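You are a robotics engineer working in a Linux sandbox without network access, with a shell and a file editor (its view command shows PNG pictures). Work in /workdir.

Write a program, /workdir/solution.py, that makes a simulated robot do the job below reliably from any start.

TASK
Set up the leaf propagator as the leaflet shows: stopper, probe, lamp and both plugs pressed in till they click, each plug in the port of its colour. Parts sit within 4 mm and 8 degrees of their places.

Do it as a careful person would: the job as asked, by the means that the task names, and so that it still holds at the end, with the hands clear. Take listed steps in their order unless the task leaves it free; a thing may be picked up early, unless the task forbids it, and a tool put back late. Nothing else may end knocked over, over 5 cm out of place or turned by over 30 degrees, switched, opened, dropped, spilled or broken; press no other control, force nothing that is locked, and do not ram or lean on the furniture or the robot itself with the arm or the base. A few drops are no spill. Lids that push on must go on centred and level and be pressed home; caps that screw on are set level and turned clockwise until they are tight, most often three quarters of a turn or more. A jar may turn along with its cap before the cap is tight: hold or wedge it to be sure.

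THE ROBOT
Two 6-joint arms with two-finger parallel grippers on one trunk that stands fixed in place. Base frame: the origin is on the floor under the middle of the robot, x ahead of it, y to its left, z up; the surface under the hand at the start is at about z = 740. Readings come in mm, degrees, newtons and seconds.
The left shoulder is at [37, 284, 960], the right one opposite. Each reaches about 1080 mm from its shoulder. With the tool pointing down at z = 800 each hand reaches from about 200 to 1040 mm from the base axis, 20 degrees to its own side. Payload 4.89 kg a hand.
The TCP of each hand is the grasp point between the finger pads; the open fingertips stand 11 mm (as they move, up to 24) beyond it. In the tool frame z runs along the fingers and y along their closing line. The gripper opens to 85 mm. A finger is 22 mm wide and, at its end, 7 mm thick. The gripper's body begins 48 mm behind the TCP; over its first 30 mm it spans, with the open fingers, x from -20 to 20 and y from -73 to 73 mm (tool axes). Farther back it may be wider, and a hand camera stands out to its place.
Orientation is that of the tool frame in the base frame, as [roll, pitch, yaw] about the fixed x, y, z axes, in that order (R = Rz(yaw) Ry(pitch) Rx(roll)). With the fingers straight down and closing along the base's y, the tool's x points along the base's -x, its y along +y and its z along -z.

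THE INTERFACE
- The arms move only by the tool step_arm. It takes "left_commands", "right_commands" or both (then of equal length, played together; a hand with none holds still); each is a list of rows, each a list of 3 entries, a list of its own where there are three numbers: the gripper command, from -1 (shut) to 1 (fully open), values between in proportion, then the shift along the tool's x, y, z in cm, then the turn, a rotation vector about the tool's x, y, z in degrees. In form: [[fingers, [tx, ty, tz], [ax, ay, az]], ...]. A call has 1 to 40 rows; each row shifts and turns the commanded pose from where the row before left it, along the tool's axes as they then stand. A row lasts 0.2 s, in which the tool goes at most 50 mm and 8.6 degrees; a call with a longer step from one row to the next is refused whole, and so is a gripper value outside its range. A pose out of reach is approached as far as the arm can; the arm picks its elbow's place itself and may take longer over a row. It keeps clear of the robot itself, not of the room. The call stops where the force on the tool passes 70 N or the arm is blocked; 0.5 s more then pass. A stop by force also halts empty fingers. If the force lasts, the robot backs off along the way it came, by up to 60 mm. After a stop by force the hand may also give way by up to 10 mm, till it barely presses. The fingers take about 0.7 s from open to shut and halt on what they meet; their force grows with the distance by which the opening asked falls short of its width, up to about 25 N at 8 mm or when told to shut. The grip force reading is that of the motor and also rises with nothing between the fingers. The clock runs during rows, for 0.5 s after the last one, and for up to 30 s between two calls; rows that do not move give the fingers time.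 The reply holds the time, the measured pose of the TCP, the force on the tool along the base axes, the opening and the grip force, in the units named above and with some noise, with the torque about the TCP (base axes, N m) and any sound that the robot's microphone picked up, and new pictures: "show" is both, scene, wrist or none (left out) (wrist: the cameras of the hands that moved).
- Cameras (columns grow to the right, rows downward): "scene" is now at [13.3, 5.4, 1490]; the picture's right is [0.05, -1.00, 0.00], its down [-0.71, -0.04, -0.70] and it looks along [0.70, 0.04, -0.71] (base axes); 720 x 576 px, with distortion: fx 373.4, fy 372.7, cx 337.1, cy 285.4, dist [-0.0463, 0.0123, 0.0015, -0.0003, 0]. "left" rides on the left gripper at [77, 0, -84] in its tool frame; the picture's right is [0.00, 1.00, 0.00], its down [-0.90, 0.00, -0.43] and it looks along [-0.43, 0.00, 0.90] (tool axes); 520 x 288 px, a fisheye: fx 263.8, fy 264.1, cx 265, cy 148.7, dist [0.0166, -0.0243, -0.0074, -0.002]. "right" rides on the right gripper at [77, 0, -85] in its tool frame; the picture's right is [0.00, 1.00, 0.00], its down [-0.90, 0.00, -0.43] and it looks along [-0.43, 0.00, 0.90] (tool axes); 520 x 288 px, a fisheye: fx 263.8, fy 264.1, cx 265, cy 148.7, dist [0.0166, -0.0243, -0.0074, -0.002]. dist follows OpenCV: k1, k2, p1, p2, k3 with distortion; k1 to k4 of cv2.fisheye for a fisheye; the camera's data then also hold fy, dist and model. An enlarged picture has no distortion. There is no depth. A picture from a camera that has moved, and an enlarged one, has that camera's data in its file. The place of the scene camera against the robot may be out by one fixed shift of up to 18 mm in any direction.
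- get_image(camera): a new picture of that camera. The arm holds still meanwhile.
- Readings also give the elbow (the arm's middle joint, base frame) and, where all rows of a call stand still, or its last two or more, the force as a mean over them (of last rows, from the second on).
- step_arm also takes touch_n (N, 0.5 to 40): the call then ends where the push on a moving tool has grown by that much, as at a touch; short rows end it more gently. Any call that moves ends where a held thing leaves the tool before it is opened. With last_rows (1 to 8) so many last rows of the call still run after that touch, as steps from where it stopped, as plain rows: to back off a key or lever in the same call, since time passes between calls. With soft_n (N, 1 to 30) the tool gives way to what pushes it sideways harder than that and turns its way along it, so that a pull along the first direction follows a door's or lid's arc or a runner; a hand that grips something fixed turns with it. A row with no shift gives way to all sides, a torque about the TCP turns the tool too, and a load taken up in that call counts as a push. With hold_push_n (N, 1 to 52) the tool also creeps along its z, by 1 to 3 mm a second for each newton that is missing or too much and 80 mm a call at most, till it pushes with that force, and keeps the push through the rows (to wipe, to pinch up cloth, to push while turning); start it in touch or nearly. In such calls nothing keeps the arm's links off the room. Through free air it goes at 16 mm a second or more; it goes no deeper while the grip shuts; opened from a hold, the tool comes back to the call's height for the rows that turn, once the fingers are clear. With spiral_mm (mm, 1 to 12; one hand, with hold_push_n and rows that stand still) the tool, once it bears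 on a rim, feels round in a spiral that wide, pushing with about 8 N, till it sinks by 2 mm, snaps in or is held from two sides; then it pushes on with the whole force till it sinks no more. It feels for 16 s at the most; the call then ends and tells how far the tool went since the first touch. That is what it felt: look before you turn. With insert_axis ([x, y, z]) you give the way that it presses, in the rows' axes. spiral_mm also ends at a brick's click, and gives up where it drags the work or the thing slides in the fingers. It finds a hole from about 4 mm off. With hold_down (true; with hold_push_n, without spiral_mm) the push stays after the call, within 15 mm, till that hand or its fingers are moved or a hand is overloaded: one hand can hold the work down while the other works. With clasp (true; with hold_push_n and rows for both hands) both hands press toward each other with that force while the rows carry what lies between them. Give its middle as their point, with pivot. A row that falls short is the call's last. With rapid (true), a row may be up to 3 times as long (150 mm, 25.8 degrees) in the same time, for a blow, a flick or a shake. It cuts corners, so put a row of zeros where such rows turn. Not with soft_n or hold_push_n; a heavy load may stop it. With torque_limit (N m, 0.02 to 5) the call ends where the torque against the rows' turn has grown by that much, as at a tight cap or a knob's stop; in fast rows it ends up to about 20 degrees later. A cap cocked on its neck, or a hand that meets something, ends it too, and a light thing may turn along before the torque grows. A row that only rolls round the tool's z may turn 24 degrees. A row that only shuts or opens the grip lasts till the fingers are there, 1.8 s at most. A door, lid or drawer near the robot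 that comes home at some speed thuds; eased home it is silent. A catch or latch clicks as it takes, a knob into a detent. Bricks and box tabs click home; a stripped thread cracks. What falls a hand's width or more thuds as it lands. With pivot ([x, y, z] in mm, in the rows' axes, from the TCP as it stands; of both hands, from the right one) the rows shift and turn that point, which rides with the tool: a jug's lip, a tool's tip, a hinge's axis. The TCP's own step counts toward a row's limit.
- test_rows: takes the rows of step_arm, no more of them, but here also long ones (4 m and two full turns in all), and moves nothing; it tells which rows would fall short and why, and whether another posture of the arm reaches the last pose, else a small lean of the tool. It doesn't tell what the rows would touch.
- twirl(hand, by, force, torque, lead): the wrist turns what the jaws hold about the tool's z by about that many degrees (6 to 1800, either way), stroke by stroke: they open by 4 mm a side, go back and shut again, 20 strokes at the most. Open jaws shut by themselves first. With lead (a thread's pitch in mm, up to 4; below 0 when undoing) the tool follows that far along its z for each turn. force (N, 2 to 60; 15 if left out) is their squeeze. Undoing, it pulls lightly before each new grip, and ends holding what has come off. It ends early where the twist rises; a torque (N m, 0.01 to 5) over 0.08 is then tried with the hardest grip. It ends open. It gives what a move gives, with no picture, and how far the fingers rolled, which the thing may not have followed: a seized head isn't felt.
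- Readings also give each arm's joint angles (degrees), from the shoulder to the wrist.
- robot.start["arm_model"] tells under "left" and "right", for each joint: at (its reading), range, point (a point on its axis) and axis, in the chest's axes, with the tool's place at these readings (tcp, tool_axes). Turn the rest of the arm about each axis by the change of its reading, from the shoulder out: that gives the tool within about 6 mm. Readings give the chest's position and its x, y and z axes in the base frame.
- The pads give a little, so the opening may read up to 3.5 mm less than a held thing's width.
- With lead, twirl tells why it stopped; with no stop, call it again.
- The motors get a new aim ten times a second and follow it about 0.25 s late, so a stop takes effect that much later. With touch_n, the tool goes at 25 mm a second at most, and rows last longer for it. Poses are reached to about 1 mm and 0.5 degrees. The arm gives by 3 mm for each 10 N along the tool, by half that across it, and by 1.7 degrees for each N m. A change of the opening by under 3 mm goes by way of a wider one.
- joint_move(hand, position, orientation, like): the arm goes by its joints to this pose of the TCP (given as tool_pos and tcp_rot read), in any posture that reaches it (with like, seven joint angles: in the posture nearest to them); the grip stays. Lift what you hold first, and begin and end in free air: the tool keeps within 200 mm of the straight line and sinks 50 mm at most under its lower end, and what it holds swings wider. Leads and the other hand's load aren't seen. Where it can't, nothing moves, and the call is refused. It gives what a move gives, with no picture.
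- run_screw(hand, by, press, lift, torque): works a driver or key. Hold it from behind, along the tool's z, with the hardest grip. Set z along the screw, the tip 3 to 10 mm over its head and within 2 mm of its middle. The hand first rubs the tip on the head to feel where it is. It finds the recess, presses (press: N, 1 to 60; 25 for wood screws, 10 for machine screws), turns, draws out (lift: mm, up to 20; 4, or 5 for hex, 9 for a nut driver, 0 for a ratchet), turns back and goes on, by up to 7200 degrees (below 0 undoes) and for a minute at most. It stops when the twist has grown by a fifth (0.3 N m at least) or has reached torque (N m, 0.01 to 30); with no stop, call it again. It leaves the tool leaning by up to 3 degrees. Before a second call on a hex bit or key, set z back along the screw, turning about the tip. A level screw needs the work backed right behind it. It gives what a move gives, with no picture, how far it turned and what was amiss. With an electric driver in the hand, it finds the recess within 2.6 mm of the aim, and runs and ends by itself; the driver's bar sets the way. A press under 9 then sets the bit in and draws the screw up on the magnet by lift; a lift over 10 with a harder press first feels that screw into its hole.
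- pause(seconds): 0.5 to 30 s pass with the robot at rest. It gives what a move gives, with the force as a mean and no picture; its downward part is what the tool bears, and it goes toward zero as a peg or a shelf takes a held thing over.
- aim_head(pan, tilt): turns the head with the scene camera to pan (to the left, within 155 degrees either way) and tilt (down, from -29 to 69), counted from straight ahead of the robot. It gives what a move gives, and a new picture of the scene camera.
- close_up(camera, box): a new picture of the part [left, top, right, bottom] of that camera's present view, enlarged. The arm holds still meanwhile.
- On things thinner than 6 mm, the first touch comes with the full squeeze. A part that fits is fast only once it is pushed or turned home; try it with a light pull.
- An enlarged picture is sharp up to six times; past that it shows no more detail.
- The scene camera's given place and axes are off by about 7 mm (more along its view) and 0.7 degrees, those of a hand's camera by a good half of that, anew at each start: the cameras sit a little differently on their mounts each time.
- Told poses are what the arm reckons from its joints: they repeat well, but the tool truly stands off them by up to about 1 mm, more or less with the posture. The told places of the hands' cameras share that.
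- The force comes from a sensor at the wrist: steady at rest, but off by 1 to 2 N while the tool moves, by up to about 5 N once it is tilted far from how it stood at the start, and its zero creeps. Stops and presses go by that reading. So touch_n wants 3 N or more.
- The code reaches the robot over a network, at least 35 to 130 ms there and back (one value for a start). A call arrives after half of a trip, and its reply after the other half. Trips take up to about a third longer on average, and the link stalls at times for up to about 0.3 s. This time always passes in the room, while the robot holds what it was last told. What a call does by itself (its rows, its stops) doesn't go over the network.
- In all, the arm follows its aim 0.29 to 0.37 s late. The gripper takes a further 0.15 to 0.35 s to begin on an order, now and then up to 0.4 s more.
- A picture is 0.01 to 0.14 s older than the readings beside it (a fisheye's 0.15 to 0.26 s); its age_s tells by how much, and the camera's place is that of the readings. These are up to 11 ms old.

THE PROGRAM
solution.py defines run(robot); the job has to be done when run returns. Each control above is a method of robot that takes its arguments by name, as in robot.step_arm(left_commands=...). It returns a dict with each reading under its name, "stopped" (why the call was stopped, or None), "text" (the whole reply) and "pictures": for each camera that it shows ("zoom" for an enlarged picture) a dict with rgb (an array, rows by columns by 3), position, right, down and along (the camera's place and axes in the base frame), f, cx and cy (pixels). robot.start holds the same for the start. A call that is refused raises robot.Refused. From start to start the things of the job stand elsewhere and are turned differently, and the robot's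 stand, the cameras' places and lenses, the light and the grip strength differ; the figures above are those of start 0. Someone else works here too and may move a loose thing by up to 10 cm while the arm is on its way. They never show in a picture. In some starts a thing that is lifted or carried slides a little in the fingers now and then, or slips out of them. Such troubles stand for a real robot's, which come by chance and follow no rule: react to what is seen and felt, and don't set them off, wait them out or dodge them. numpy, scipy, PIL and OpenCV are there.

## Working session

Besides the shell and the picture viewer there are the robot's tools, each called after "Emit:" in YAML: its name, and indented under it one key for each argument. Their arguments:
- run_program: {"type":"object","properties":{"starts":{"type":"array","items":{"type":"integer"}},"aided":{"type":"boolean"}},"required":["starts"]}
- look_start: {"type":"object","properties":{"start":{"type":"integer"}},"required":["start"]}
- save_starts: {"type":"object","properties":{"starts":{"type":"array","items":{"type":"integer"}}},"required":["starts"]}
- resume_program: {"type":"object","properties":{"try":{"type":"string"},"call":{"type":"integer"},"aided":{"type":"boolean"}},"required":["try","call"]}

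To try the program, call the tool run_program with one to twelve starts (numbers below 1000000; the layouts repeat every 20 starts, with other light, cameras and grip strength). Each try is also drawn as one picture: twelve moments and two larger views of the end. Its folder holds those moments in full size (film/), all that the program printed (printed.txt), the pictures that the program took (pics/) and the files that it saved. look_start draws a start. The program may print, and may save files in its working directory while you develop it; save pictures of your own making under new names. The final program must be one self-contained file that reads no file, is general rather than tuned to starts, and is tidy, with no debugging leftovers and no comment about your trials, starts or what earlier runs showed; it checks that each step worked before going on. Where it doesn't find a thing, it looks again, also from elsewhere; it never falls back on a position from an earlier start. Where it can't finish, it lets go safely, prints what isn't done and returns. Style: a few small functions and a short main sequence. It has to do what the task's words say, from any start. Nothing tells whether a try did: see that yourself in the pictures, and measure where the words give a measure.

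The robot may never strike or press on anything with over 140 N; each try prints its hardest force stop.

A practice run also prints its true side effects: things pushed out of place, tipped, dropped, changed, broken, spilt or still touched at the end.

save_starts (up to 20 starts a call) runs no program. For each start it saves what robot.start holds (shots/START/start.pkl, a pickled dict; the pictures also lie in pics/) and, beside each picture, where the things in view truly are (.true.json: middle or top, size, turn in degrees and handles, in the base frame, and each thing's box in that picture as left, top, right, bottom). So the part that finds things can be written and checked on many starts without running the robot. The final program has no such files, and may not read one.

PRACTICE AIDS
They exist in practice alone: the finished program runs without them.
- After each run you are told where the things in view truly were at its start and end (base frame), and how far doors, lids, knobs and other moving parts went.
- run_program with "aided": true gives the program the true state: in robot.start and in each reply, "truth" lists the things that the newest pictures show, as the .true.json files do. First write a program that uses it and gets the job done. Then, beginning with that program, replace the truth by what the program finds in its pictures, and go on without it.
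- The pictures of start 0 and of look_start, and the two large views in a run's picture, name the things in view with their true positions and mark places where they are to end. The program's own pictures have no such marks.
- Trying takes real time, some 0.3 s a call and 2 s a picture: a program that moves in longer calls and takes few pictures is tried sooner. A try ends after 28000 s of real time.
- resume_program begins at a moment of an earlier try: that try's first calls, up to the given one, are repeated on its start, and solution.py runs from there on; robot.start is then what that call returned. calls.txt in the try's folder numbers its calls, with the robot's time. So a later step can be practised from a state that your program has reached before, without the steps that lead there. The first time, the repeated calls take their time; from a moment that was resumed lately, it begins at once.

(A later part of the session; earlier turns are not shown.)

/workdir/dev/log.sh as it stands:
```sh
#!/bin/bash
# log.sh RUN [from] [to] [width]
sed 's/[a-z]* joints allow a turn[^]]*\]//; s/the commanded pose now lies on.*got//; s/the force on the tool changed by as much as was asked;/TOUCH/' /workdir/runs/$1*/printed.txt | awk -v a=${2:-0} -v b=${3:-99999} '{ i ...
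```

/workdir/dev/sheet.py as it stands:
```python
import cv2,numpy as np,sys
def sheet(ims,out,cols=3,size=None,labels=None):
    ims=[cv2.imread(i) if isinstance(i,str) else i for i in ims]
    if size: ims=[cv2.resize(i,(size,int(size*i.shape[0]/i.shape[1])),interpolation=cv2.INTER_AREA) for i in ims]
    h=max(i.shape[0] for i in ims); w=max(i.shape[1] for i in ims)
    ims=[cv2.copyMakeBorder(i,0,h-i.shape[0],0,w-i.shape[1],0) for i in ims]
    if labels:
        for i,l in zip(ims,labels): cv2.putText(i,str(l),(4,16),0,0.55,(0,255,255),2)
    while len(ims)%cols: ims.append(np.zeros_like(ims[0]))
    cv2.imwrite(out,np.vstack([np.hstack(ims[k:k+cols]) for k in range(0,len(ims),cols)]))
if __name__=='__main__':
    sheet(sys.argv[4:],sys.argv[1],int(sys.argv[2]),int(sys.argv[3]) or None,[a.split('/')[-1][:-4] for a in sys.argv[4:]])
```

Emit:
run_program:
  starts: [12,15,18,8,3,1]
  aided: true

```text
start 12: the program ran to its end; ended at 223 s after 129 calls; force stops 0; side effects: none; picture: runs/019_start12/film.png
truly, at the start (base frame, mm): cell grid middle [988.0, 9.0, 750.0], turned 45.0 degrees; leaf cutting cell middle [712.0, 304.0, 765.0], turned 118.0 degrees; leaf cutting cell middle [849.0, 144.0, 765.0], turned 19.0 degrees; leaf cutting cell middle [646.0, 184.0, 765.0], turned 57.0 degrees; leaf cutting cell middle [690.0, 395.0, 765.0], turned -89.0 degrees; clear dome middle [870.0, 302.0, 780.0], turned -69.0 degrees; vent stopper middle [850.0, -508.0, 774.0], turned -93.0 degrees; blue probe middle [887.0, -277.0, 758.0], turned -3.0 degrees; grow lamp middle [788.0, -275.0, 835.0], turned -93.0 degrees; yellow plug middle [823.0, -347.0, 779.0], turned -93.0 degrees; blue plug middle [818.0, -467.0, 779.0], turned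 -93.0 degrees; lamp lead middle [735.0, -315.0, 755.0]; propagator base middle [749.0, -115.0, 755.0], turned -90.0 degrees
truly, at the end (base frame, mm): cell grid middle [992.0, 8.0, 750.0], turned 45.0 degrees; leaf cutting cell middle [712.0, 304.0, 765.0], turned 118.0 degrees; leaf cutting cell middle [849.0, 144.0, 765.0], turned 19.0 degrees; leaf cutting cell middle [646.0, 184.0, 765.0], turned 57.0 degrees; leaf cutting cell middle [690.0, 395.0, 765.0], turned -89.0 degrees; clear dome middle [870.0, 302.0, 780.0], turned -69.0 degrees; vent stopper middle [850.0, -508.0, 774.0], turned -93.0 degrees; blue probe middle [887.0, -277.0, 758.0], turned -3.0 degrees; grow lamp middle [788.0, -275.0, 835.0], turned -93.0 degrees; yellow plug middle [823.0, -347.0, 779.0], turned -93.0 degrees; blue plug middle [818.0, -467.0, 779.0], turned -93.0 degrees
stopped in row 4 (left hand): the force on the tool changed by as much as was asked; the commanded pose now lies on the row's line, as far along as the tool got
[112 275s] see grid True 0.94 [992.8   9.  739.9] yaw 45.1 tilt 0.2 true [992.0, 8.0, 750.0] yaw 45.0 tilt 0 err [ 0.8  1.  -0.1]
[112 276s] plan grid left roll -150>-109 lean 30>30 open 43 [734.8 -80.6 752.1] yaw -0.1 tilt 0.0
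[113 277s] left 1  [934.3  66.6 836.5] F [-0.7  1.2  0.9] w 43.2 | 
[115 281s] confirm grid 0.94 moved [ 0. -0. -0.] tilt 0 true [992.0, 8.0, 750.0] yaw 45.0 tilt 0 err [ 0.8  1.  -0.1]
[116 282s] left 2  [948.1  53.5 802.6] F [-1.6  1.2  1. ] w 42.8 | 
[117 284s] left 5 {'touch_n': 6} [956.2  45.1 784.4] F [-0.6 -0.2  2.1] w 42.8 | stopped in row 4 (left hand): the force on the tool changed by as much as was asked; the commanded pose now lies on the row's line, as far along as the tool got
[118 286s] left 1  [956.1  45.3 784.4] F [-1.3  0.6  0.6] w 52.0 | 
[119 288s] left 8  [933.8  67.1 836.5] F [-0.5  1.2  0.5] w 52.0 | 
Trying again: the left hand fell short: stopped in row 4 (left hand): the force on the tool changed by as much as was asked; the commanded pose now lies on the row's line, as far along as the tool got
[121 293s] see grid True 0.94 [992.3   8.8 740. ] yaw 45.0 tilt 0.2 true [992.0, 8.0, 750.0] yaw 45.0 tilt 0 err [0.3 0.8 0. ]
[121 294s] plan grid left roll -150>-109 lean 30>30 open 43 [734.8 -80.6 752.1] yaw -0.1 tilt 0.0
[122 296s] left 1  [933.8  67.1 836.4] F [-0.3  1.2  0.3] w 43.2 | 
[124 299s] confirm grid 0.95 moved [-0. -0.  0.] tilt 0 true [992.0, 8.0, 750.0] yaw 45.0 tilt 0 err [0.3 0.8 0. ]
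[125 300s] left 2  [948.4  53.2 802.4] F [-0.9  1.3  1.1] w 42.8 | 
[126 302s] left 5 {'touch_n': 6} [955.7  45.4 784.5] F [-1.2  0.9  1.4] w 43.2 | stopped in row 4 (left hand): the force on the tool changed by as much as was asked; the commanded pose now lies on the row's line, as far along as the tool got
[127 304s] left 1  [955.7  45.4 784.5] F [-0.6  1.5  0.9] w 52.0 | 
[128 306s] left 7  [933.5  67.1 836. ] F [0.  1.8 0.5] w 52.0 | 
Trying again: the left hand fell short: stopped in row 4 (left hand): the force on the tool changed by as much as was asked; the commanded pose now lies on the row's line, as far along as the tool got
Stopped: the grid could not be put in its place
[129 313s] left 28  [ 560.7  360.1 1190.3] F [ 0.5 -0.5 -0.3] w 52.0 | 
Not done: grid, cell, cell, cell, cell, dome, stopper, probe, lamp, blue plug, yellow plug
[129 313s] end

start 15: the program ran to its end; ended at 661 s after 336 calls; force stops 0; side effects: none; picture: runs/019_start15/film.png
truly, at the start (base frame, mm): cell grid middle [732.0, 254.0, 750.0], turned 164.0 degrees; leaf cutting cell middle [471.0, 407.0, 765.0], turned -162.0 degrees; leaf cutting cell middle [454.0, 171.0, 765.0], turned -100.0 degrees; leaf cutting cell middle [742.0, 24.0, 765.0], turned 15.0 degrees; leaf cutting cell middle [811.0, 111.0, 765.0], turned 0.0 degrees; clear dome middle [617.0, 471.0, 780.0], turned 154.0 degrees; vent stopper middle [671.0, -450.0, 774.0], turned -95.0 degrees; blue probe middle [710.0, -280.0, 775.0], turned -20.0 degrees; grow lamp middle [618.0, -215.0, 835.0], turned -95.0 degrees; yellow plug middle [651.0, -288.0, 779.0], turned -95.0 degrees; blue plug middle [641.0, -407.0, 779.0], turned -95.0 degrees; probe lead middle [584.0, -361.0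, 763.0]; parts block middle [659.0, -331.0, 756.0], turned -95.0 degrees; lamp lead middle [564.0, -253.0, 755.0]; propagator leaflet middle [848.0, -336.0, 873.0], turned -95.0 degrees; propagator base middle [598.0, 35.0, 755.0], turned -90.0 degrees
truly, at the end (base frame, mm): cell grid middle [585.0, 70.0, 762.0], turned -180.0 degrees; leaf cutting cell middle [616.0, 39.0, 777.0], turned -180.0 degrees; leaf cutting cell middle [616.0, 101.0, 777.0], turned -90.0 degrees; leaf cutting cell middle [554.0, 39.0, 777.0], turned 0.0 degrees; leaf cutting cell middle [555.0, 101.0, 777.0], turned 0.0 degrees; clear dome middle [585.0, 69.0, 802.0], turned -90.0 degrees; vent stopper middle [585.0, 109.0, 835.0], turned -74.0 degrees; blue probe middle [585.0, 29.0, 835.0], turned -13.0 degrees; grow lamp middle [616.0, 70.0, 835.0], turned -90.0 degrees; yellow plug middle [630.0, -43.0, 777.0], turned -127.0 degrees; blue plug middle [555.0, -43.0, 777.0], turned -121.0 degrees; parts block middle [659.0, -331.0, 756.0], turned -95.0 degrees
d in row 5 (right hand): it sank and bears again, or is held from two sides; the commanded pose is now the measured one
[313 1080s] right 1  [541.3 -59.5 797.5] F [ 1.7 -2.2  0.3] w 22.6 | 
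[314 1085s] right 8  [508.5 -99.8 828.1] F [ 0.6 -0.9 -0.8] w 22.6 | 
[314 1085s] === install yellow plug
[315 1089s] right 14  [ 635.8 -288.1  885.6] F [-0.1  0.5 -0.1] w 22.6 | 
[317 1092s] see yellow plug True 0.95 [ 651.4 -287.2  772.3] yaw 138.2 tilt 0.7 true [652.0, -287.0, 779.0] yaw -122.0 tilt 0 err [-0.5 -0.2 -0.2]
[317 1099s] plan yellow plug right roll -132>-101 lean 20>20 open 34 [630.1 -42.7 769.9] yaw 130.0 tilt 0.1
[318 1106s] right 1  [ 635.8 -288.   885.6] F [-0.4  0.3  0.1] w 33.5 | 
[319 1111s] right 23  [ 672.  -316.8  878.5] F [ 0.  -0.5  0.5] w 33.5 | 
[321 1113s] confirm yellow plug 0.58 moved [-0.5 -0.   0.9] tilt 0 true [652.0, -287.0, 779.0] yaw -122.0 tilt 0 err [-1.  -0.2  0.8]
[322 1115s] right 2  [ 664.1 -305.9  840.8] F [ 0.2 -0.6  0.5] w 33.5 | 
[323 1117s] right 5 {'touch_n': 6} [ 655.9 -294.4  803.9] F [ 0.5 -1.1 -0.3] w 33.5 | 
[325 1120s] confirm yellow plug 0.76 moved [ 0.3 -0.  -0.9] tilt 0 true [652.0, -287.0, 779.0] yaw -122.0 tilt 0 err [-0.7 -0.2 -0.1]
[326 1123s] right 1  [ 655.9 -294.5  804. ] F [ 0.1 -0.8 -0.3] w 14.0 | 
[327 1128s] right 7  [ 656.  -294.4  847.2] F [ 0.6 -0.3 -0.4] w 14.0 | 
[328 1138s] right 11  [634.1 -50.6 843.6] F [ 0.4 -0.9 -0.3] w 14.0 | 
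[330 1142s] aim yellow plug 0.39 held moved [ 0.2 -0.   0. ] [ 0.   0.1 -0. ] holder 0.97 moved [-0.5  0.   0. ] true [631.0, -43.0, 818.0] yaw -132.0 tilt 1 err [-0.7  0.   0.3]
[331 1149s] right 5  [633.  -50.4 819.9] F [ 0.7  0.  -0.3] w 14.0 | 
[332 1159s] right 12 {'touch_n': 4} [633.3 -50.1 807.6] F [ 0.8  0.2 -1.8] w 14.0 | stopped in row 9 (right hand): the force on the tool changed by as much as was asked; the commanded pose now lies on the row's line, as far along as the tool got
[333 1189s] right 5 {'hold_push_n': 20, 'insert_axis': array([ 0.3, -0. ,  0.9]), 'spiral_mm': 4} [632.7 -50.4 801.1] F [0.2 0.2 1.2] w 14.0 | the right tool went since the first touch: [-0.6, -0.1, -5.9] heard: snap stopped in row 5 (right hand): it sank and bears again, or is held from two sides; the commanded pose is now the measured one
[334 1192s] right 1  [632.7 -50.4 801.1] F [ 0.1 -0.6 -0.1] w 22.2 | 
[335 1195s] right 8  [641.2 -70.3 856.9] F [ 0.7 -0.9 -0.2] w 22.2 | 
[336 1198s] right 18  [ 560.3 -360.1 1190.5] F [0.1 0.  0. ] w 22.2 | 
Not done: nothing
[336 1198s] end

start 18: the program ran to its end; ended at 481 s after 249 calls; force stops 0; side effects: none; picture: runs/019_start18/film.png
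truly, at the start (base frame, mm): cell grid middle [477.0, 254.0, 750.0], turned 89.0 degrees; leaf cutting cell middle [676.0, 294.0, 765.0], turned 171.0 degrees; leaf cutting cell middle [737.0, 144.0, 765.0], turned 44.0 degrees; leaf cutting cell middle [442.0, -35.0, 765.0], turned -134.0 degrees; leaf cutting cell middle [449.0, 396.0, 765.0], turned 125.0 degrees; clear dome middle [849.0, 281.0, 780.0], turned 109.0 degrees; vent stopper middle [742.0, -470.0, 774.0], turned -87.0 degrees; blue probe middle [770.0, -315.0, 749.0], turned -178.0 degrees; grow lamp middle [656.0, -245.0, 835.0], turned -87.0 degrees; yellow plug middle [699.0, -312.0, 779.0], turned -87.0 degrees; blue plug middle [706.0, -432.0, 779.0], turned -87.0 degrees; lamp lead middle [608.0, -290.0, 755.0]; probe lead middle [665.0, -332.0, 764.0]; parts block middle [713.0, -354.0, 756.0], turned -87.0 degrees; propagator base middle [649.0, -15.0, 755.0], turned -90.0 degrees
truly, at the end (base frame, mm): cell grid middle [636.0, 20.0, 762.0], turned 90.0 degrees; leaf cutting cell middle [666.0, 51.0, 777.0], turned 180.0 degrees; leaf cutting cell middle [605.0, -11.0, 777.0], turned 0.0 degrees; leaf cutting cell middle [667.0, -11.0, 777.0], turned 180.0 degrees; leaf cutting cell middle [605.0, 51.0, 777.0], turned 91.0 degrees; clear dome middle [634.0, 21.0, 802.0], turned -90.0 degrees; vent stopper middle [634.0, 61.0, 835.0], turned -102.0 degrees; blue probe middle [769.0, -315.0, 749.0], turned -179.0 degrees; grow lamp middle [656.0, -245.0, 835.0], turned -87.0 degrees; yellow plug middle [699.0, -312.0, 779.0], turned -87.0 degrees; blue plug middle [703.0, -372.0, 779.0], turned -74.0 degrees; probe lead middle [661.0, -306.0, 765.0]; lamp lead middle [608.0, -290.0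, 755.0]
n': 4} [ 694.1 -372.   802.5] F [-1.3  1.1  1.4] w 13.9 | stopped in row 12 (right hand): the force on the tool changed by as much as was asked; the commanded pose now lies on the row's line, as far along as the tool got
[230 708s] right 1  [ 694.1 -372.   802.5] F [-1.8  0.9  0.7] w 22.4 | 
[231 711s] right 8  [ 673.5 -372.1  858.8] F [-1.5  0.9 -0.2] w 22.4 | 
[232 715s] right 10  [ 733.6 -345.3  926.2] F [-0.1 -0.3 -0.3] w 22.4 | 
[234 719s] see probe True 0.67 [ 768.8 -320.1  748. ] yaw -94.0 tilt 76.4 true [769.0, -315.0, 749.0] yaw -179.0 tilt 74 err [ 0.2 -0.3  0.2]
[234 719s] plan probe None
[234 719s] plan probe None
Trying again: no way to take the probe
[236 725s] see probe True 0.70 [ 768.9 -320.2  748. ] yaw -93.9 tilt 76.1 true [769.0, -315.0, 749.0] yaw -179.0 tilt 74 err [ 0.2 -0.3  0.2]
[236 725s] plan probe None
[236 726s] plan probe None
Trying again: no way to take the probe
[238 731s] see probe True 0.71 [ 768.8 -320.1  748. ] yaw -93.9 tilt 76.3 true [769.0, -315.0, 749.0] yaw -179.0 tilt 74 err [ 0.1 -0.3  0.2]
[238 731s] plan probe None
[238 732s] plan probe None
Trying again: no way to take the probe
[240 738s] see probe True 0.71 [ 768.7 -320.1  748. ] yaw -93.6 tilt 76.4 true [769.0, -315.0, 749.0] yaw -179.0 tilt 74 err [ 0.  -0.3  0.2]
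[240 738s] plan probe None
[240 738s] plan probe None
Trying again: no way to take the probe
[242 744s] see probe True 0.71 [ 768.6 -320.2  748. ] yaw -93.9 tilt 76.0 true [769.0, -315.0, 749.0] yaw -179.0 tilt 74 err [-0.1 -0.4  0.2]
[242 744s] plan probe None
[242 744s] plan probe None
Trying again: no way to take the probe
[244 749s] see probe True 0.70 [ 768.8 -320.1  748. ] yaw -94.0 tilt 76.4 true [769.0, -315.0, 749.0] yaw -179.0 tilt 74 err [ 0.2 -0.2  0.2]
[244 750s] plan probe None
[244 750s] plan probe None
Trying again: no way to take the probe
[246 755s] see probe True 0.67 [ 768.9 -320.1  748. ] yaw -94.1 tilt 76.5 true [769.0, -315.0, 749.0] yaw -179.0 tilt 74 err [ 0.2 -0.3  0.2]
[246 755s] plan probe None
[246 756s] plan probe None
Trying again: no way to take the probe
[248 762s] see probe True 0.67 [ 768.7 -320.1  748. ] yaw -93.6 tilt 76.6 true [769.0, -315.0, 749.0] yaw -179.0 tilt 74 err [ 0.  -0.2  0.2]
[248 762s] plan probe None
[248 762s] plan probe None
Trying again: no way to take the probe
Stopped: the probe could not be put in its place
[249 766s] right 9  [ 559.3 -360.4 1188.9] F [-0.2 -0.1  0.1] w 22.4 | 
Not done: probe, lamp, blue plug, yellow plug
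[249 766s] end

start 8: the program ran to its end; ended at 45 s after 16 calls; force stops 0; side effects: none; picture: runs/019_start8/film.png
truly, at the start (base frame, mm): cell grid middle [862.0, 72.0, 750.0], turned 110.0 degrees; leaf cutting cell middle [467.0, 338.0, 765.0], turned 25.0 degrees; leaf cutting cell middle [520.0, 113.0, 765.0], turned 78.0 degrees; leaf cutting cell middle [491.0, 199.0, 765.0], turned 116.0 degrees; leaf cutting cell middle [745.0, 141.0, 765.0], turned -104.0 degrees; clear dome middle [735.0, 338.0, 780.0], turned 0.0 degrees; vent stopper middle [755.0, -524.0, 774.0], turned -82.0 degrees; blue probe middle [654.0, -267.0, 748.0], turned 132.0 degrees; grow lamp middle [652.0, -306.0, 835.0], turned -82.0 degrees; yellow plug middle [700.0, -370.0, 779.0], turned -82.0 degrees; blue plug middle [716.0, -489.0, 779.0], turned -82.0 degrees; probe lead middle [602.0, -375.0, 755.0]; lamp lead middle [607.0, -355.0, 755.0]; propagator base middle [649.0, -65.0, 755.0], turned -90.0 degrees; parts block middle [717.0, -411.0, 756.0], turned -82.0 degrees
truly, at the end (base frame, mm): cell grid middle [862.0, 72.0, 750.0], turned 110.0 degrees; leaf cutting cell middle [467.0, 338.0, 765.0], turned 25.0 degrees; leaf cutting cell middle [520.0, 113.0, 765.0], turned 78.0 degrees; leaf cutting cell middle [491.0, 199.0, 765.0], turned 116.0 degrees; leaf cutting cell middle [745.0, 141.0, 765.0], turned -104.0 degrees; clear dome middle [735.0, 338.0, 780.0], turned 0.0 degrees; vent stopper middle [755.0, -524.0, 774.0], turned -82.0 degrees; blue probe middle [654.0, -267.0, 748.0], turned 132.0 degrees; grow lamp middle [652.0, -306.0, 835.0], turned -82.0 degrees; yellow plug middle [700.0, -370.0, 779.0], turned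 -82.0 degrees; blue plug middle [716.0, -489.0, 779.0], turned -82.0 degrees; probe lead middle [602.0, -375.0, 755.0]; lamp lead middle [607.0, -355.0, 755.0]
[1 2s] left 8  [ 559.4  359.8 1189.7] F [ 0.2 -0.6  0. ] w 85.3 | 
[2 3s] right 5  [ 559.3 -360.1 1190.1] F [ 0.2 -0.7 -0.5] w 85.3 | 
[7 49s] left 14  [ 588.2 -118.   984.6] F [-0.4  0.3  0.3] w 85.3 | 
[10 55s] left 14  [587.3 -34.6 983.1] F [-0.4 -0.6 -0.1] w 85.3 | 
[13 61s] left 11  [648.8 -12.  983.8] F [-0.7 -0.7  1.2] w 85.3 | 
Stopped: the left camera does not show the base and the fingers clearly
[16 71s] left 16  [ 559.   360.1 1189.3] F [-0.4 -0.1  0.9] w 85.3 | 
Not done: grid, cell, cell, cell, cell, dome, stopper, probe, lamp, blue plug, yellow plug
[16 71s] end

start 3: the program ran to its end; ended at 796 s after 397 calls; force stops 0; side effects: none; picture: runs/019_start3/film.png
truly, at the start (base frame, mm): cell grid middle [866.0, -31.0, 750.0], turned 122.0 degrees; leaf cutting cell middle [614.0, 107.0, 765.0], turned 103.0 degrees; leaf cutting cell middle [734.0, 114.0, 765.0], turned 43.0 degrees; leaf cutting cell middle [768.0, 227.0, 765.0], turned 20.0 degrees; leaf cutting cell middle [902.0, 151.0, 765.0], turned -99.0 degrees; clear dome middle [420.0, 373.0, 780.0], turned -96.0 degrees; vent stopper middle [782.0, -490.0, 774.0], turned -90.0 degrees; blue probe middle [776.0, -121.0, 748.0], turned 7.0 degrees; grow lamp middle [709.0, -260.0, 835.0], turned -90.0 degrees; yellow plug middle [748.0, -330.0, 779.0], turned -90.0 degrees; blue plug middle [832.0, -122.0, 747.0], turned 8.0 degrees; lamp lead middle [658.0, -302.0, 755.0]; propagator base middle [649.0, -65.0, 755.0], turned -90.0 degrees; parts block middle [760.0, -372.0, 756.0], turned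 -90.0 degrees; probe lead middle [810.0, -220.0, 758.0]
truly, at the end (base frame, mm): cell grid middle [636.0, -30.0, 762.0], turned 90.0 degrees; leaf cutting cell middle [605.0, 1.0, 777.0], turned 90.0 degrees; leaf cutting cell middle [605.0, -61.0, 777.0], turned 0.0 degrees; leaf cutting cell middle [666.0, -60.0, 777.0], turned 1.0 degrees; leaf cutting cell middle [666.0, 1.0, 777.0], turned -90.0 degrees; clear dome middle [636.0, -30.0, 802.0], turned -90.0 degrees; vent stopper middle [636.0, 10.0, 835.0], turned -83.0 degrees; blue probe middle [636.0, -70.0, 835.0], turned -121.0 degrees; grow lamp middle [667.0, -30.0, 835.0], turned -90.0 degrees; yellow plug middle [749.0, -330.0, 779.0], turned -100.0 degrees; blue plug middle [819.0, -128.0, 747.0], turned -161.0 degrees
lt 88 true [823.0, -132.0, 747.0] yaw -151.0 tilt 90 err [-0.   0.   0.1]
[371 1371s] right 2  [ 817.4 -122.8  807.6] F [ 0.  -0.4  0.3] w 34.4 | 
[372 1375s] right 5 {'touch_n': 6} [ 817.7 -122.8  768.3] F [ 0.1 -0.2  0.2] w 34.4 | 
[374 1379s] confirm blue plug 0.31 moved [ 0.  0. -0.] tilt 88 true [822.0, -129.0, 752.0] yaw -137.0 tilt 107 err [ 1.  -2.9 -4.9]
[375 1384s] right 1  [ 817.7 -122.7  768.4] F [ 0.  -0.4  0.1] w 14.1 | 
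[376 1391s] right 7  [ 817.4 -122.5  811.9] F [-0.1 -0.3 -0.2] w 14.1 | 
[377 1403s] right 14  [ 819.3 -124.3  814.7] F [-0.6  0.2  0.6] w 14.1 | 
[378 1407s] right 3  [ 820.3 -125.1  795. ] F [-0.1 -0.3  0.6] w 14.1 | 
[379 1417s] right 20 {'touch_n': 4} [ 820.1 -125.2  767.3] F [-0.4  0.3  2.9] w 14.1 | stopped in row 12 (right hand): the force on the tool changed by as much as was asked; the commanded pose now lies on the row's line, as far along as the tool got
[380 1423s] right 1  [ 820.2 -124.9  767.2] F [-0.5 -0.2  1.6] w 23.6 | 
[381 1427s] right 7  [ 838.6 -124.7  824. ] F [-0.1 -0.1  0.4] w 23.6 | 
[382 1431s] right 15  [ 799.5 -168.2  839.2] F [-0.1 -0.9 -0.5] w 23.6 | 
[384 1434s] see blue plug True 0.88 [ 825.4 -133.6  747. ] yaw -43.1 tilt 89.1 true [822.0, -128.0, 747.0] yaw -145.0 tilt 90 err [-0.4 -0.3  0.1]
[384 1434s] plan blue plug None
[384 1435s] plan blue plug right roll -114>-170 lean 1>18 open 34 [ 830.6 -124.7  746.3] yaw 0.0 tilt 72.1
[385 1437s] right 1  [ 799.6 -168.2  839.1] F [-0.2 -0.6 -0.3] w 34.4 | 
[386 1440s] right 13  [ 815.8 -118.6  847.3] F [-0.3 -0.1  0.2] w 34.4 | 
[388 1442s] confirm blue plug 0.82 moved [-0.2 -0.2  0.2] tilt 89 true [822.0, -128.0, 747.0] yaw -145.0 tilt 90 err [-0.5 -0.4  0.3]
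[389 1444s] right 2  [ 814.4 -119.1  807.6] F [-0.4 -0.4  0.3] w 34.4 | 
[390 1448s] right 5 {'touch_n': 6} [ 814.3 -118.1  768.4] F [ 0.  -0.4  0. ] w 34.4 | 
[392 1453s] confirm blue plug 0.10 moved [0. 0. 0.] tilt 89 true [819.0, -128.0, 751.0] yaw -146.0 tilt 102 err [ 2.5 -0.4 -3.7]
[393 1459s] right 1  [ 814.3 -118.1  768.4] F [-0.2 -0.1  0. ] w 43.5 | 
[394 1464s] right 8  [ 814.8 -118.6  828.1] F [-0.5  0.  -0.2] w 43.5 | 
Trying again: the blue plug is not where it was
Stopped: the blue plug could not be put in its place
[395 1468s] right 19  [ 557.2 -358.3 1189.8] F [-0.1 -0.1 -0.1] w 43.5 | 
[396 1469s] left 2  [ 560.5  359.7 1190.6] F [ 0.5  0.2 -0.1] w 10.1 | 
[397 1470s] right 2  [ 560.  -360.4 1189.8] F [-0.4  0.  -0.1] w 43.5 | 
Not done: blue plug, yellow plug
[397 1470s] end

start 1: the program ran to its end; ended at 435 s after 235 calls; force stops 0; side effects: none; picture: runs/019_start1/film.png
truly, at the start (base frame, mm): cell grid middle [862.0, 211.0, 750.0], turned -107.0 degrees; leaf cutting cell middle [607.0, 358.0, 765.0], turned 68.0 degrees; leaf cutting cell middle [737.0, 153.0, 765.0], turned 96.0 degrees; leaf cutting cell middle [590.0, 261.0, 765.0], turned 114.0 degrees; leaf cutting cell middle [374.0, 95.0, 765.0], turned 163.0 degrees; clear dome middle [820.0, 465.0, 780.0], turned -16.0 degrees; vent stopper middle [750.0, -475.0, 774.0], turned -76.0 degrees; blue probe middle [732.0, -554.0, 748.0], turned -102.0 degrees; grow lamp middle [623.0, -270.0, 835.0], turned -76.0 degrees; yellow plug middle [678.0, -328.0, 779.0], turned -76.0 degrees; blue plug middle [707.0, -445.0, 779.0], turned -76.0 degrees; lamp lead middle [584.0, -323.0, 755.0]; parts block middle [700.0, -366.0, 756.0], turned -76.0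 degrees; propagator leaflet middle [899.0, -387.0, 873.0], turned -91.0 degrees; propagator base middle [649.0, -15.0, 755.0], turned -90.0 degrees; probe lead middle [632.0, -548.0, 758.0]
truly, at the end (base frame, mm): cell grid middle [636.0, 21.0, 762.0], turned -90.0 degrees; leaf cutting cell middle [605.0, 52.0, 777.0], turned 89.0 degrees; leaf cutting cell middle [667.0, -10.0, 777.0], turned 90.0 degrees; leaf cutting cell middle [605.0, -11.0, 777.0], turned 90.0 degrees; leaf cutting cell middle [667.0, 52.0, 777.0], turned 179.0 degrees; clear dome middle [635.0, 20.0, 802.0], turned -90.0 degrees; vent stopper middle [635.0, 60.0, 835.0], turned -95.0 degrees; blue probe middle [732.0, -554.0, 748.0], turned -102.0 degrees; grow lamp middle [623.0, -270.0, 835.0], turned -76.0 degrees; yellow plug middle [678.0, -328.0, 779.0], turned -76.0 degrees; blue plug middle [694.0, -386.0, 779.0], turned -69.0 degrees; lamp lead middle [584.0, -323.0, 755.0]
 | 
[215 641s] right 12 {'touch_n': 4} [ 684.9 -387.   803. ] F [0.8 0.4 1.1] w 13.7 | stopped in row 11 (right hand): the force on the tool changed by as much as was asked; the commanded pose now lies on the row's line, as far along as the tool got
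[216 643s] right 1  [ 684.9 -387.   802.9] F [0.7 0.1 0.8] w 22.4 | 
[217 646s] right 8  [ 664.6 -389.8  859.3] F [0.3 0.3 0.2] w 22.4 | 
[218 651s] right 18  [ 722.4 -499.8  848.3] F [-0.5  0.5 -0.7] w 22.4 | 
[220 655s] see probe True 0.85 [ 737.  -554.7  748. ] yaw -11.6 tilt 89.9 true [732.0, -554.0, 748.0] yaw -102.0 tilt 90 err [0.1 0.3 0. ]
[220 655s] plan probe None
[220 655s] plan probe None
Trying again: no way to take the probe
[222 659s] see probe True 0.86 [ 737.  -554.8  748. ] yaw 168.6 tilt 90.2 true [732.0, -554.0, 748.0] yaw -102.0 tilt 90 err [0.1 0.2 0. ]
[222 659s] plan probe None
[222 659s] plan probe None
Trying again: no way to take the probe
[224 663s] see probe True 0.86 [ 737.  -554.7  748. ] yaw 168.7 tilt 90.1 true [732.0, -554.0, 748.0] yaw -102.0 tilt 90 err [0.1 0.3 0. ]
[224 663s] plan probe None
[224 663s] plan probe None
Trying again: no way to take the probe
[226 667s] see probe True 0.86 [ 737.  -554.8  748. ] yaw 168.6 tilt 90.1 true [732.0, -554.0, 748.0] yaw -102.0 tilt 90 err [0.1 0.2 0. ]
[226 667s] plan probe None
[226 668s] plan probe None
Trying again: no way to take the probe
[228 672s] see probe True 0.86 [ 737.  -554.8  748. ] yaw 168.7 tilt 90.2 true [732.0, -554.0, 748.0] yaw -102.0 tilt 90 err [0.1 0.2 0. ]
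[228 672s] plan probe None
[228 672s] plan probe None
Trying again: no way to take the probe
[230 676s] see probe True 0.86 [ 737.  -554.8  748. ] yaw 168.7 tilt 90.1 true [732.0, -554.0, 748.0] yaw -102.0 tilt 90 err [0.1 0.2 0. ]
[230 676s] plan probe None
[230 677s] plan probe None
Trying again: no way to take the probe
[232 680s] see probe True 0.86 [ 737.  -554.7  748. ] yaw 168.7 tilt 90.1 true [732.0, -554.0, 748.0] yaw -102.0 tilt 90 err [0.1 0.3 0. ]
[232 680s] plan probe None
[232 681s] plan probe None
Trying again: no way to take the probe
[234 684s] see probe True 0.86 [ 737.  -554.7  748. ] yaw 168.6 tilt 90.1 true [732.0, -554.0, 748.0] yaw -102.0 tilt 90 err [0.1 0.3 0. ]
[234 684s] plan probe None
[234 685s] plan probe None
Trying again: no way to take the probe
Stopped: the probe could not be put in its place
[235 689s] right 15  [ 558.2 -359.7 1190. ] F [-0.7  0.3  0.4] w 22.4 | 
Not done: probe, lamp, blue plug, yellow plug
[235 689s] end
```

```bash
cd /workdir/dev; export OMP_NUM_THREADS=1; ls ../runs/019_start8/pics; ./log.sh 019_start12 0 75 200; python sheet.py /tmp/a.png 4 480 $(ls ../runs/019_start8/pics/*zoom*.png | tail -3) $(ls ../runs/019_start12/d*.jpg | sed -n '1,9p')
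```

```text
000_left.json
000_left.png
000_right.json
000_right.png
000_scene.json
000_scene.png
003_scene.json
003_scene.png
004_zoom.json
004_zoom.png
005_zoom.json
005_zoom.png
006_zoom.json
006_zoom.png
010_zoom.json
010_zoom.png
014_zoom.json
014_zoom.png
017_zoom.json
017_zoom.png
[15 86s] calibrated left [ 2.9  1.4 -1.9] [ 749.  -114.8  740.1] yaw -90.0 tilt 0.0 true [749.0, -115.0, 755.0] yaw -90.0 tilt 0 err [0.  0.2 0.1]
[25 109s] calibrated right [0.6 0.6 1.4] [ 748.3 -115.9  740.1] yaw -90.1 tilt 0.0 true [749.0, -115.0, 755.0] yaw -90.0 tilt 0 err [-0.7 -0.9  0.1]
[28 115s] see lamp True 0.88 [ 849.2 -277.4  772.7] yaw -93.0 tilt 2.5 true [788.0, -275.0, 835.0] yaw -93.0 tilt 2 err [-0.3  0.2 -0. ]
[31 123s] see stopper True 0.99 [ 849.6 -508.5  772.2] yaw 129.7 tilt 1.8 true [850.0, -508.0, 774.0] yaw -93.0 tilt 0 err [-0.5 -0.5  0.7]
[34 132s] see yellow plug False 0.05 [ 792.  -299.4  759.8] yaw 48.0 tilt 2.1 true [823.0, -347.0, 779.0] yaw -93.0 tilt 0 err [-31.   47.3 -12.7]
[36 135s] see yellow plug True 0.85 [ 821.9 -348.3  772.2] yaw 22.2 tilt 2.3 true [823.0, -347.0, 779.0] yaw -93.0 tilt 0 err [-0.9 -1.1 -0.4]
[38 138s] see yellow plug True 0.75 [ 823.1 -347.7  772.1] yaw 24.7 tilt 2.3 true [823.0, -347.0, 779.0] yaw -93.0 tilt 0 err [ 0.3 -0.6 -0.4]
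[41 147s] see blue plug True 0.85 [ 817.3 -466.8  772.1] yaw 178.4 tilt 0.6 true [818.0, -467.0, 779.0] yaw -93.0 tilt 0 err [-0.6  0.2 -0.4]
[48 168s] see probe True 0.69 [ 883.7 -273.8  751.7] yaw 101.8 tilt 65.2 true [887.0, -277.0, 758.0] yaw -3.0 tilt 90 err [-2.6 -1.3 -4.2]
[48 168s] === install grid
[52 179s] see grid True 0.93 [988.3   9.1 740.2] yaw 45.1 tilt 0.0 true [988.0, 9.0, 750.0] yaw 45.0 tilt 0 err [0.3 0.1 0.2]
[52 180s] plan grid left roll -150>-109 lean 30>30 open 43 [734.8 -80.6 752.1] yaw -0.1 tilt 0.0
[56 190s] confirm grid 1.00 moved [ 0.   0.  -0.1] tilt 0 true [988.0, 9.0, 750.0] yaw 45.0 tilt 0 err [0.3 0.1 0.2]
[58 194s] left 5 {'touch_n': 6} [953.2  44.2 784.6] F [-0.7  0.5  3.7] w 43.6 | stopped in row 4 (left hand): TOUCH 
Trying again: the left hand fell short: stopped in row 4 (left hand): TOUCH 
[62 200s] see grid True 0.94 [989.    7.9 740.2] yaw 45.1 tilt 0.2 true [989.0, 8.0, 750.0] yaw 45.0 tilt 0 err [-0.  -0.1  0.2]
[62 200s] plan grid left roll -150>-109 lean 30>30 open 43 [734.8 -80.6 752.1] yaw -0.1 tilt 0.0
[66 205s] confirm grid 0.97 moved [ 0.   0.1 -0. ] tilt 0 true [989.0, 8.0, 750.0] yaw 45.0 tilt 0 err [-0.  -0.   0.2]
[68 209s] left 5 {'touch_n': 6} [952.8  43.1 784.7] F [-0.9  0.4  3. ] w 42.8 | stopped in row 4 (left hand): TOUCH 
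Trying again: the left hand fell short: stopped in row 4 (left hand): TOUCH 
[72 215s] see grid True 0.96 [990.3   8.2 740.1] yaw 44.9 tilt 0.2 true [990.0, 8.0, 750.0] yaw 45.0 tilt 0 err [0.2 0.2 0.1]
[72 215s] plan grid left roll -150>-109 lean 30>30 open 43 [734.8 -80.6 752.1] yaw -0.1 tilt 0.0
```

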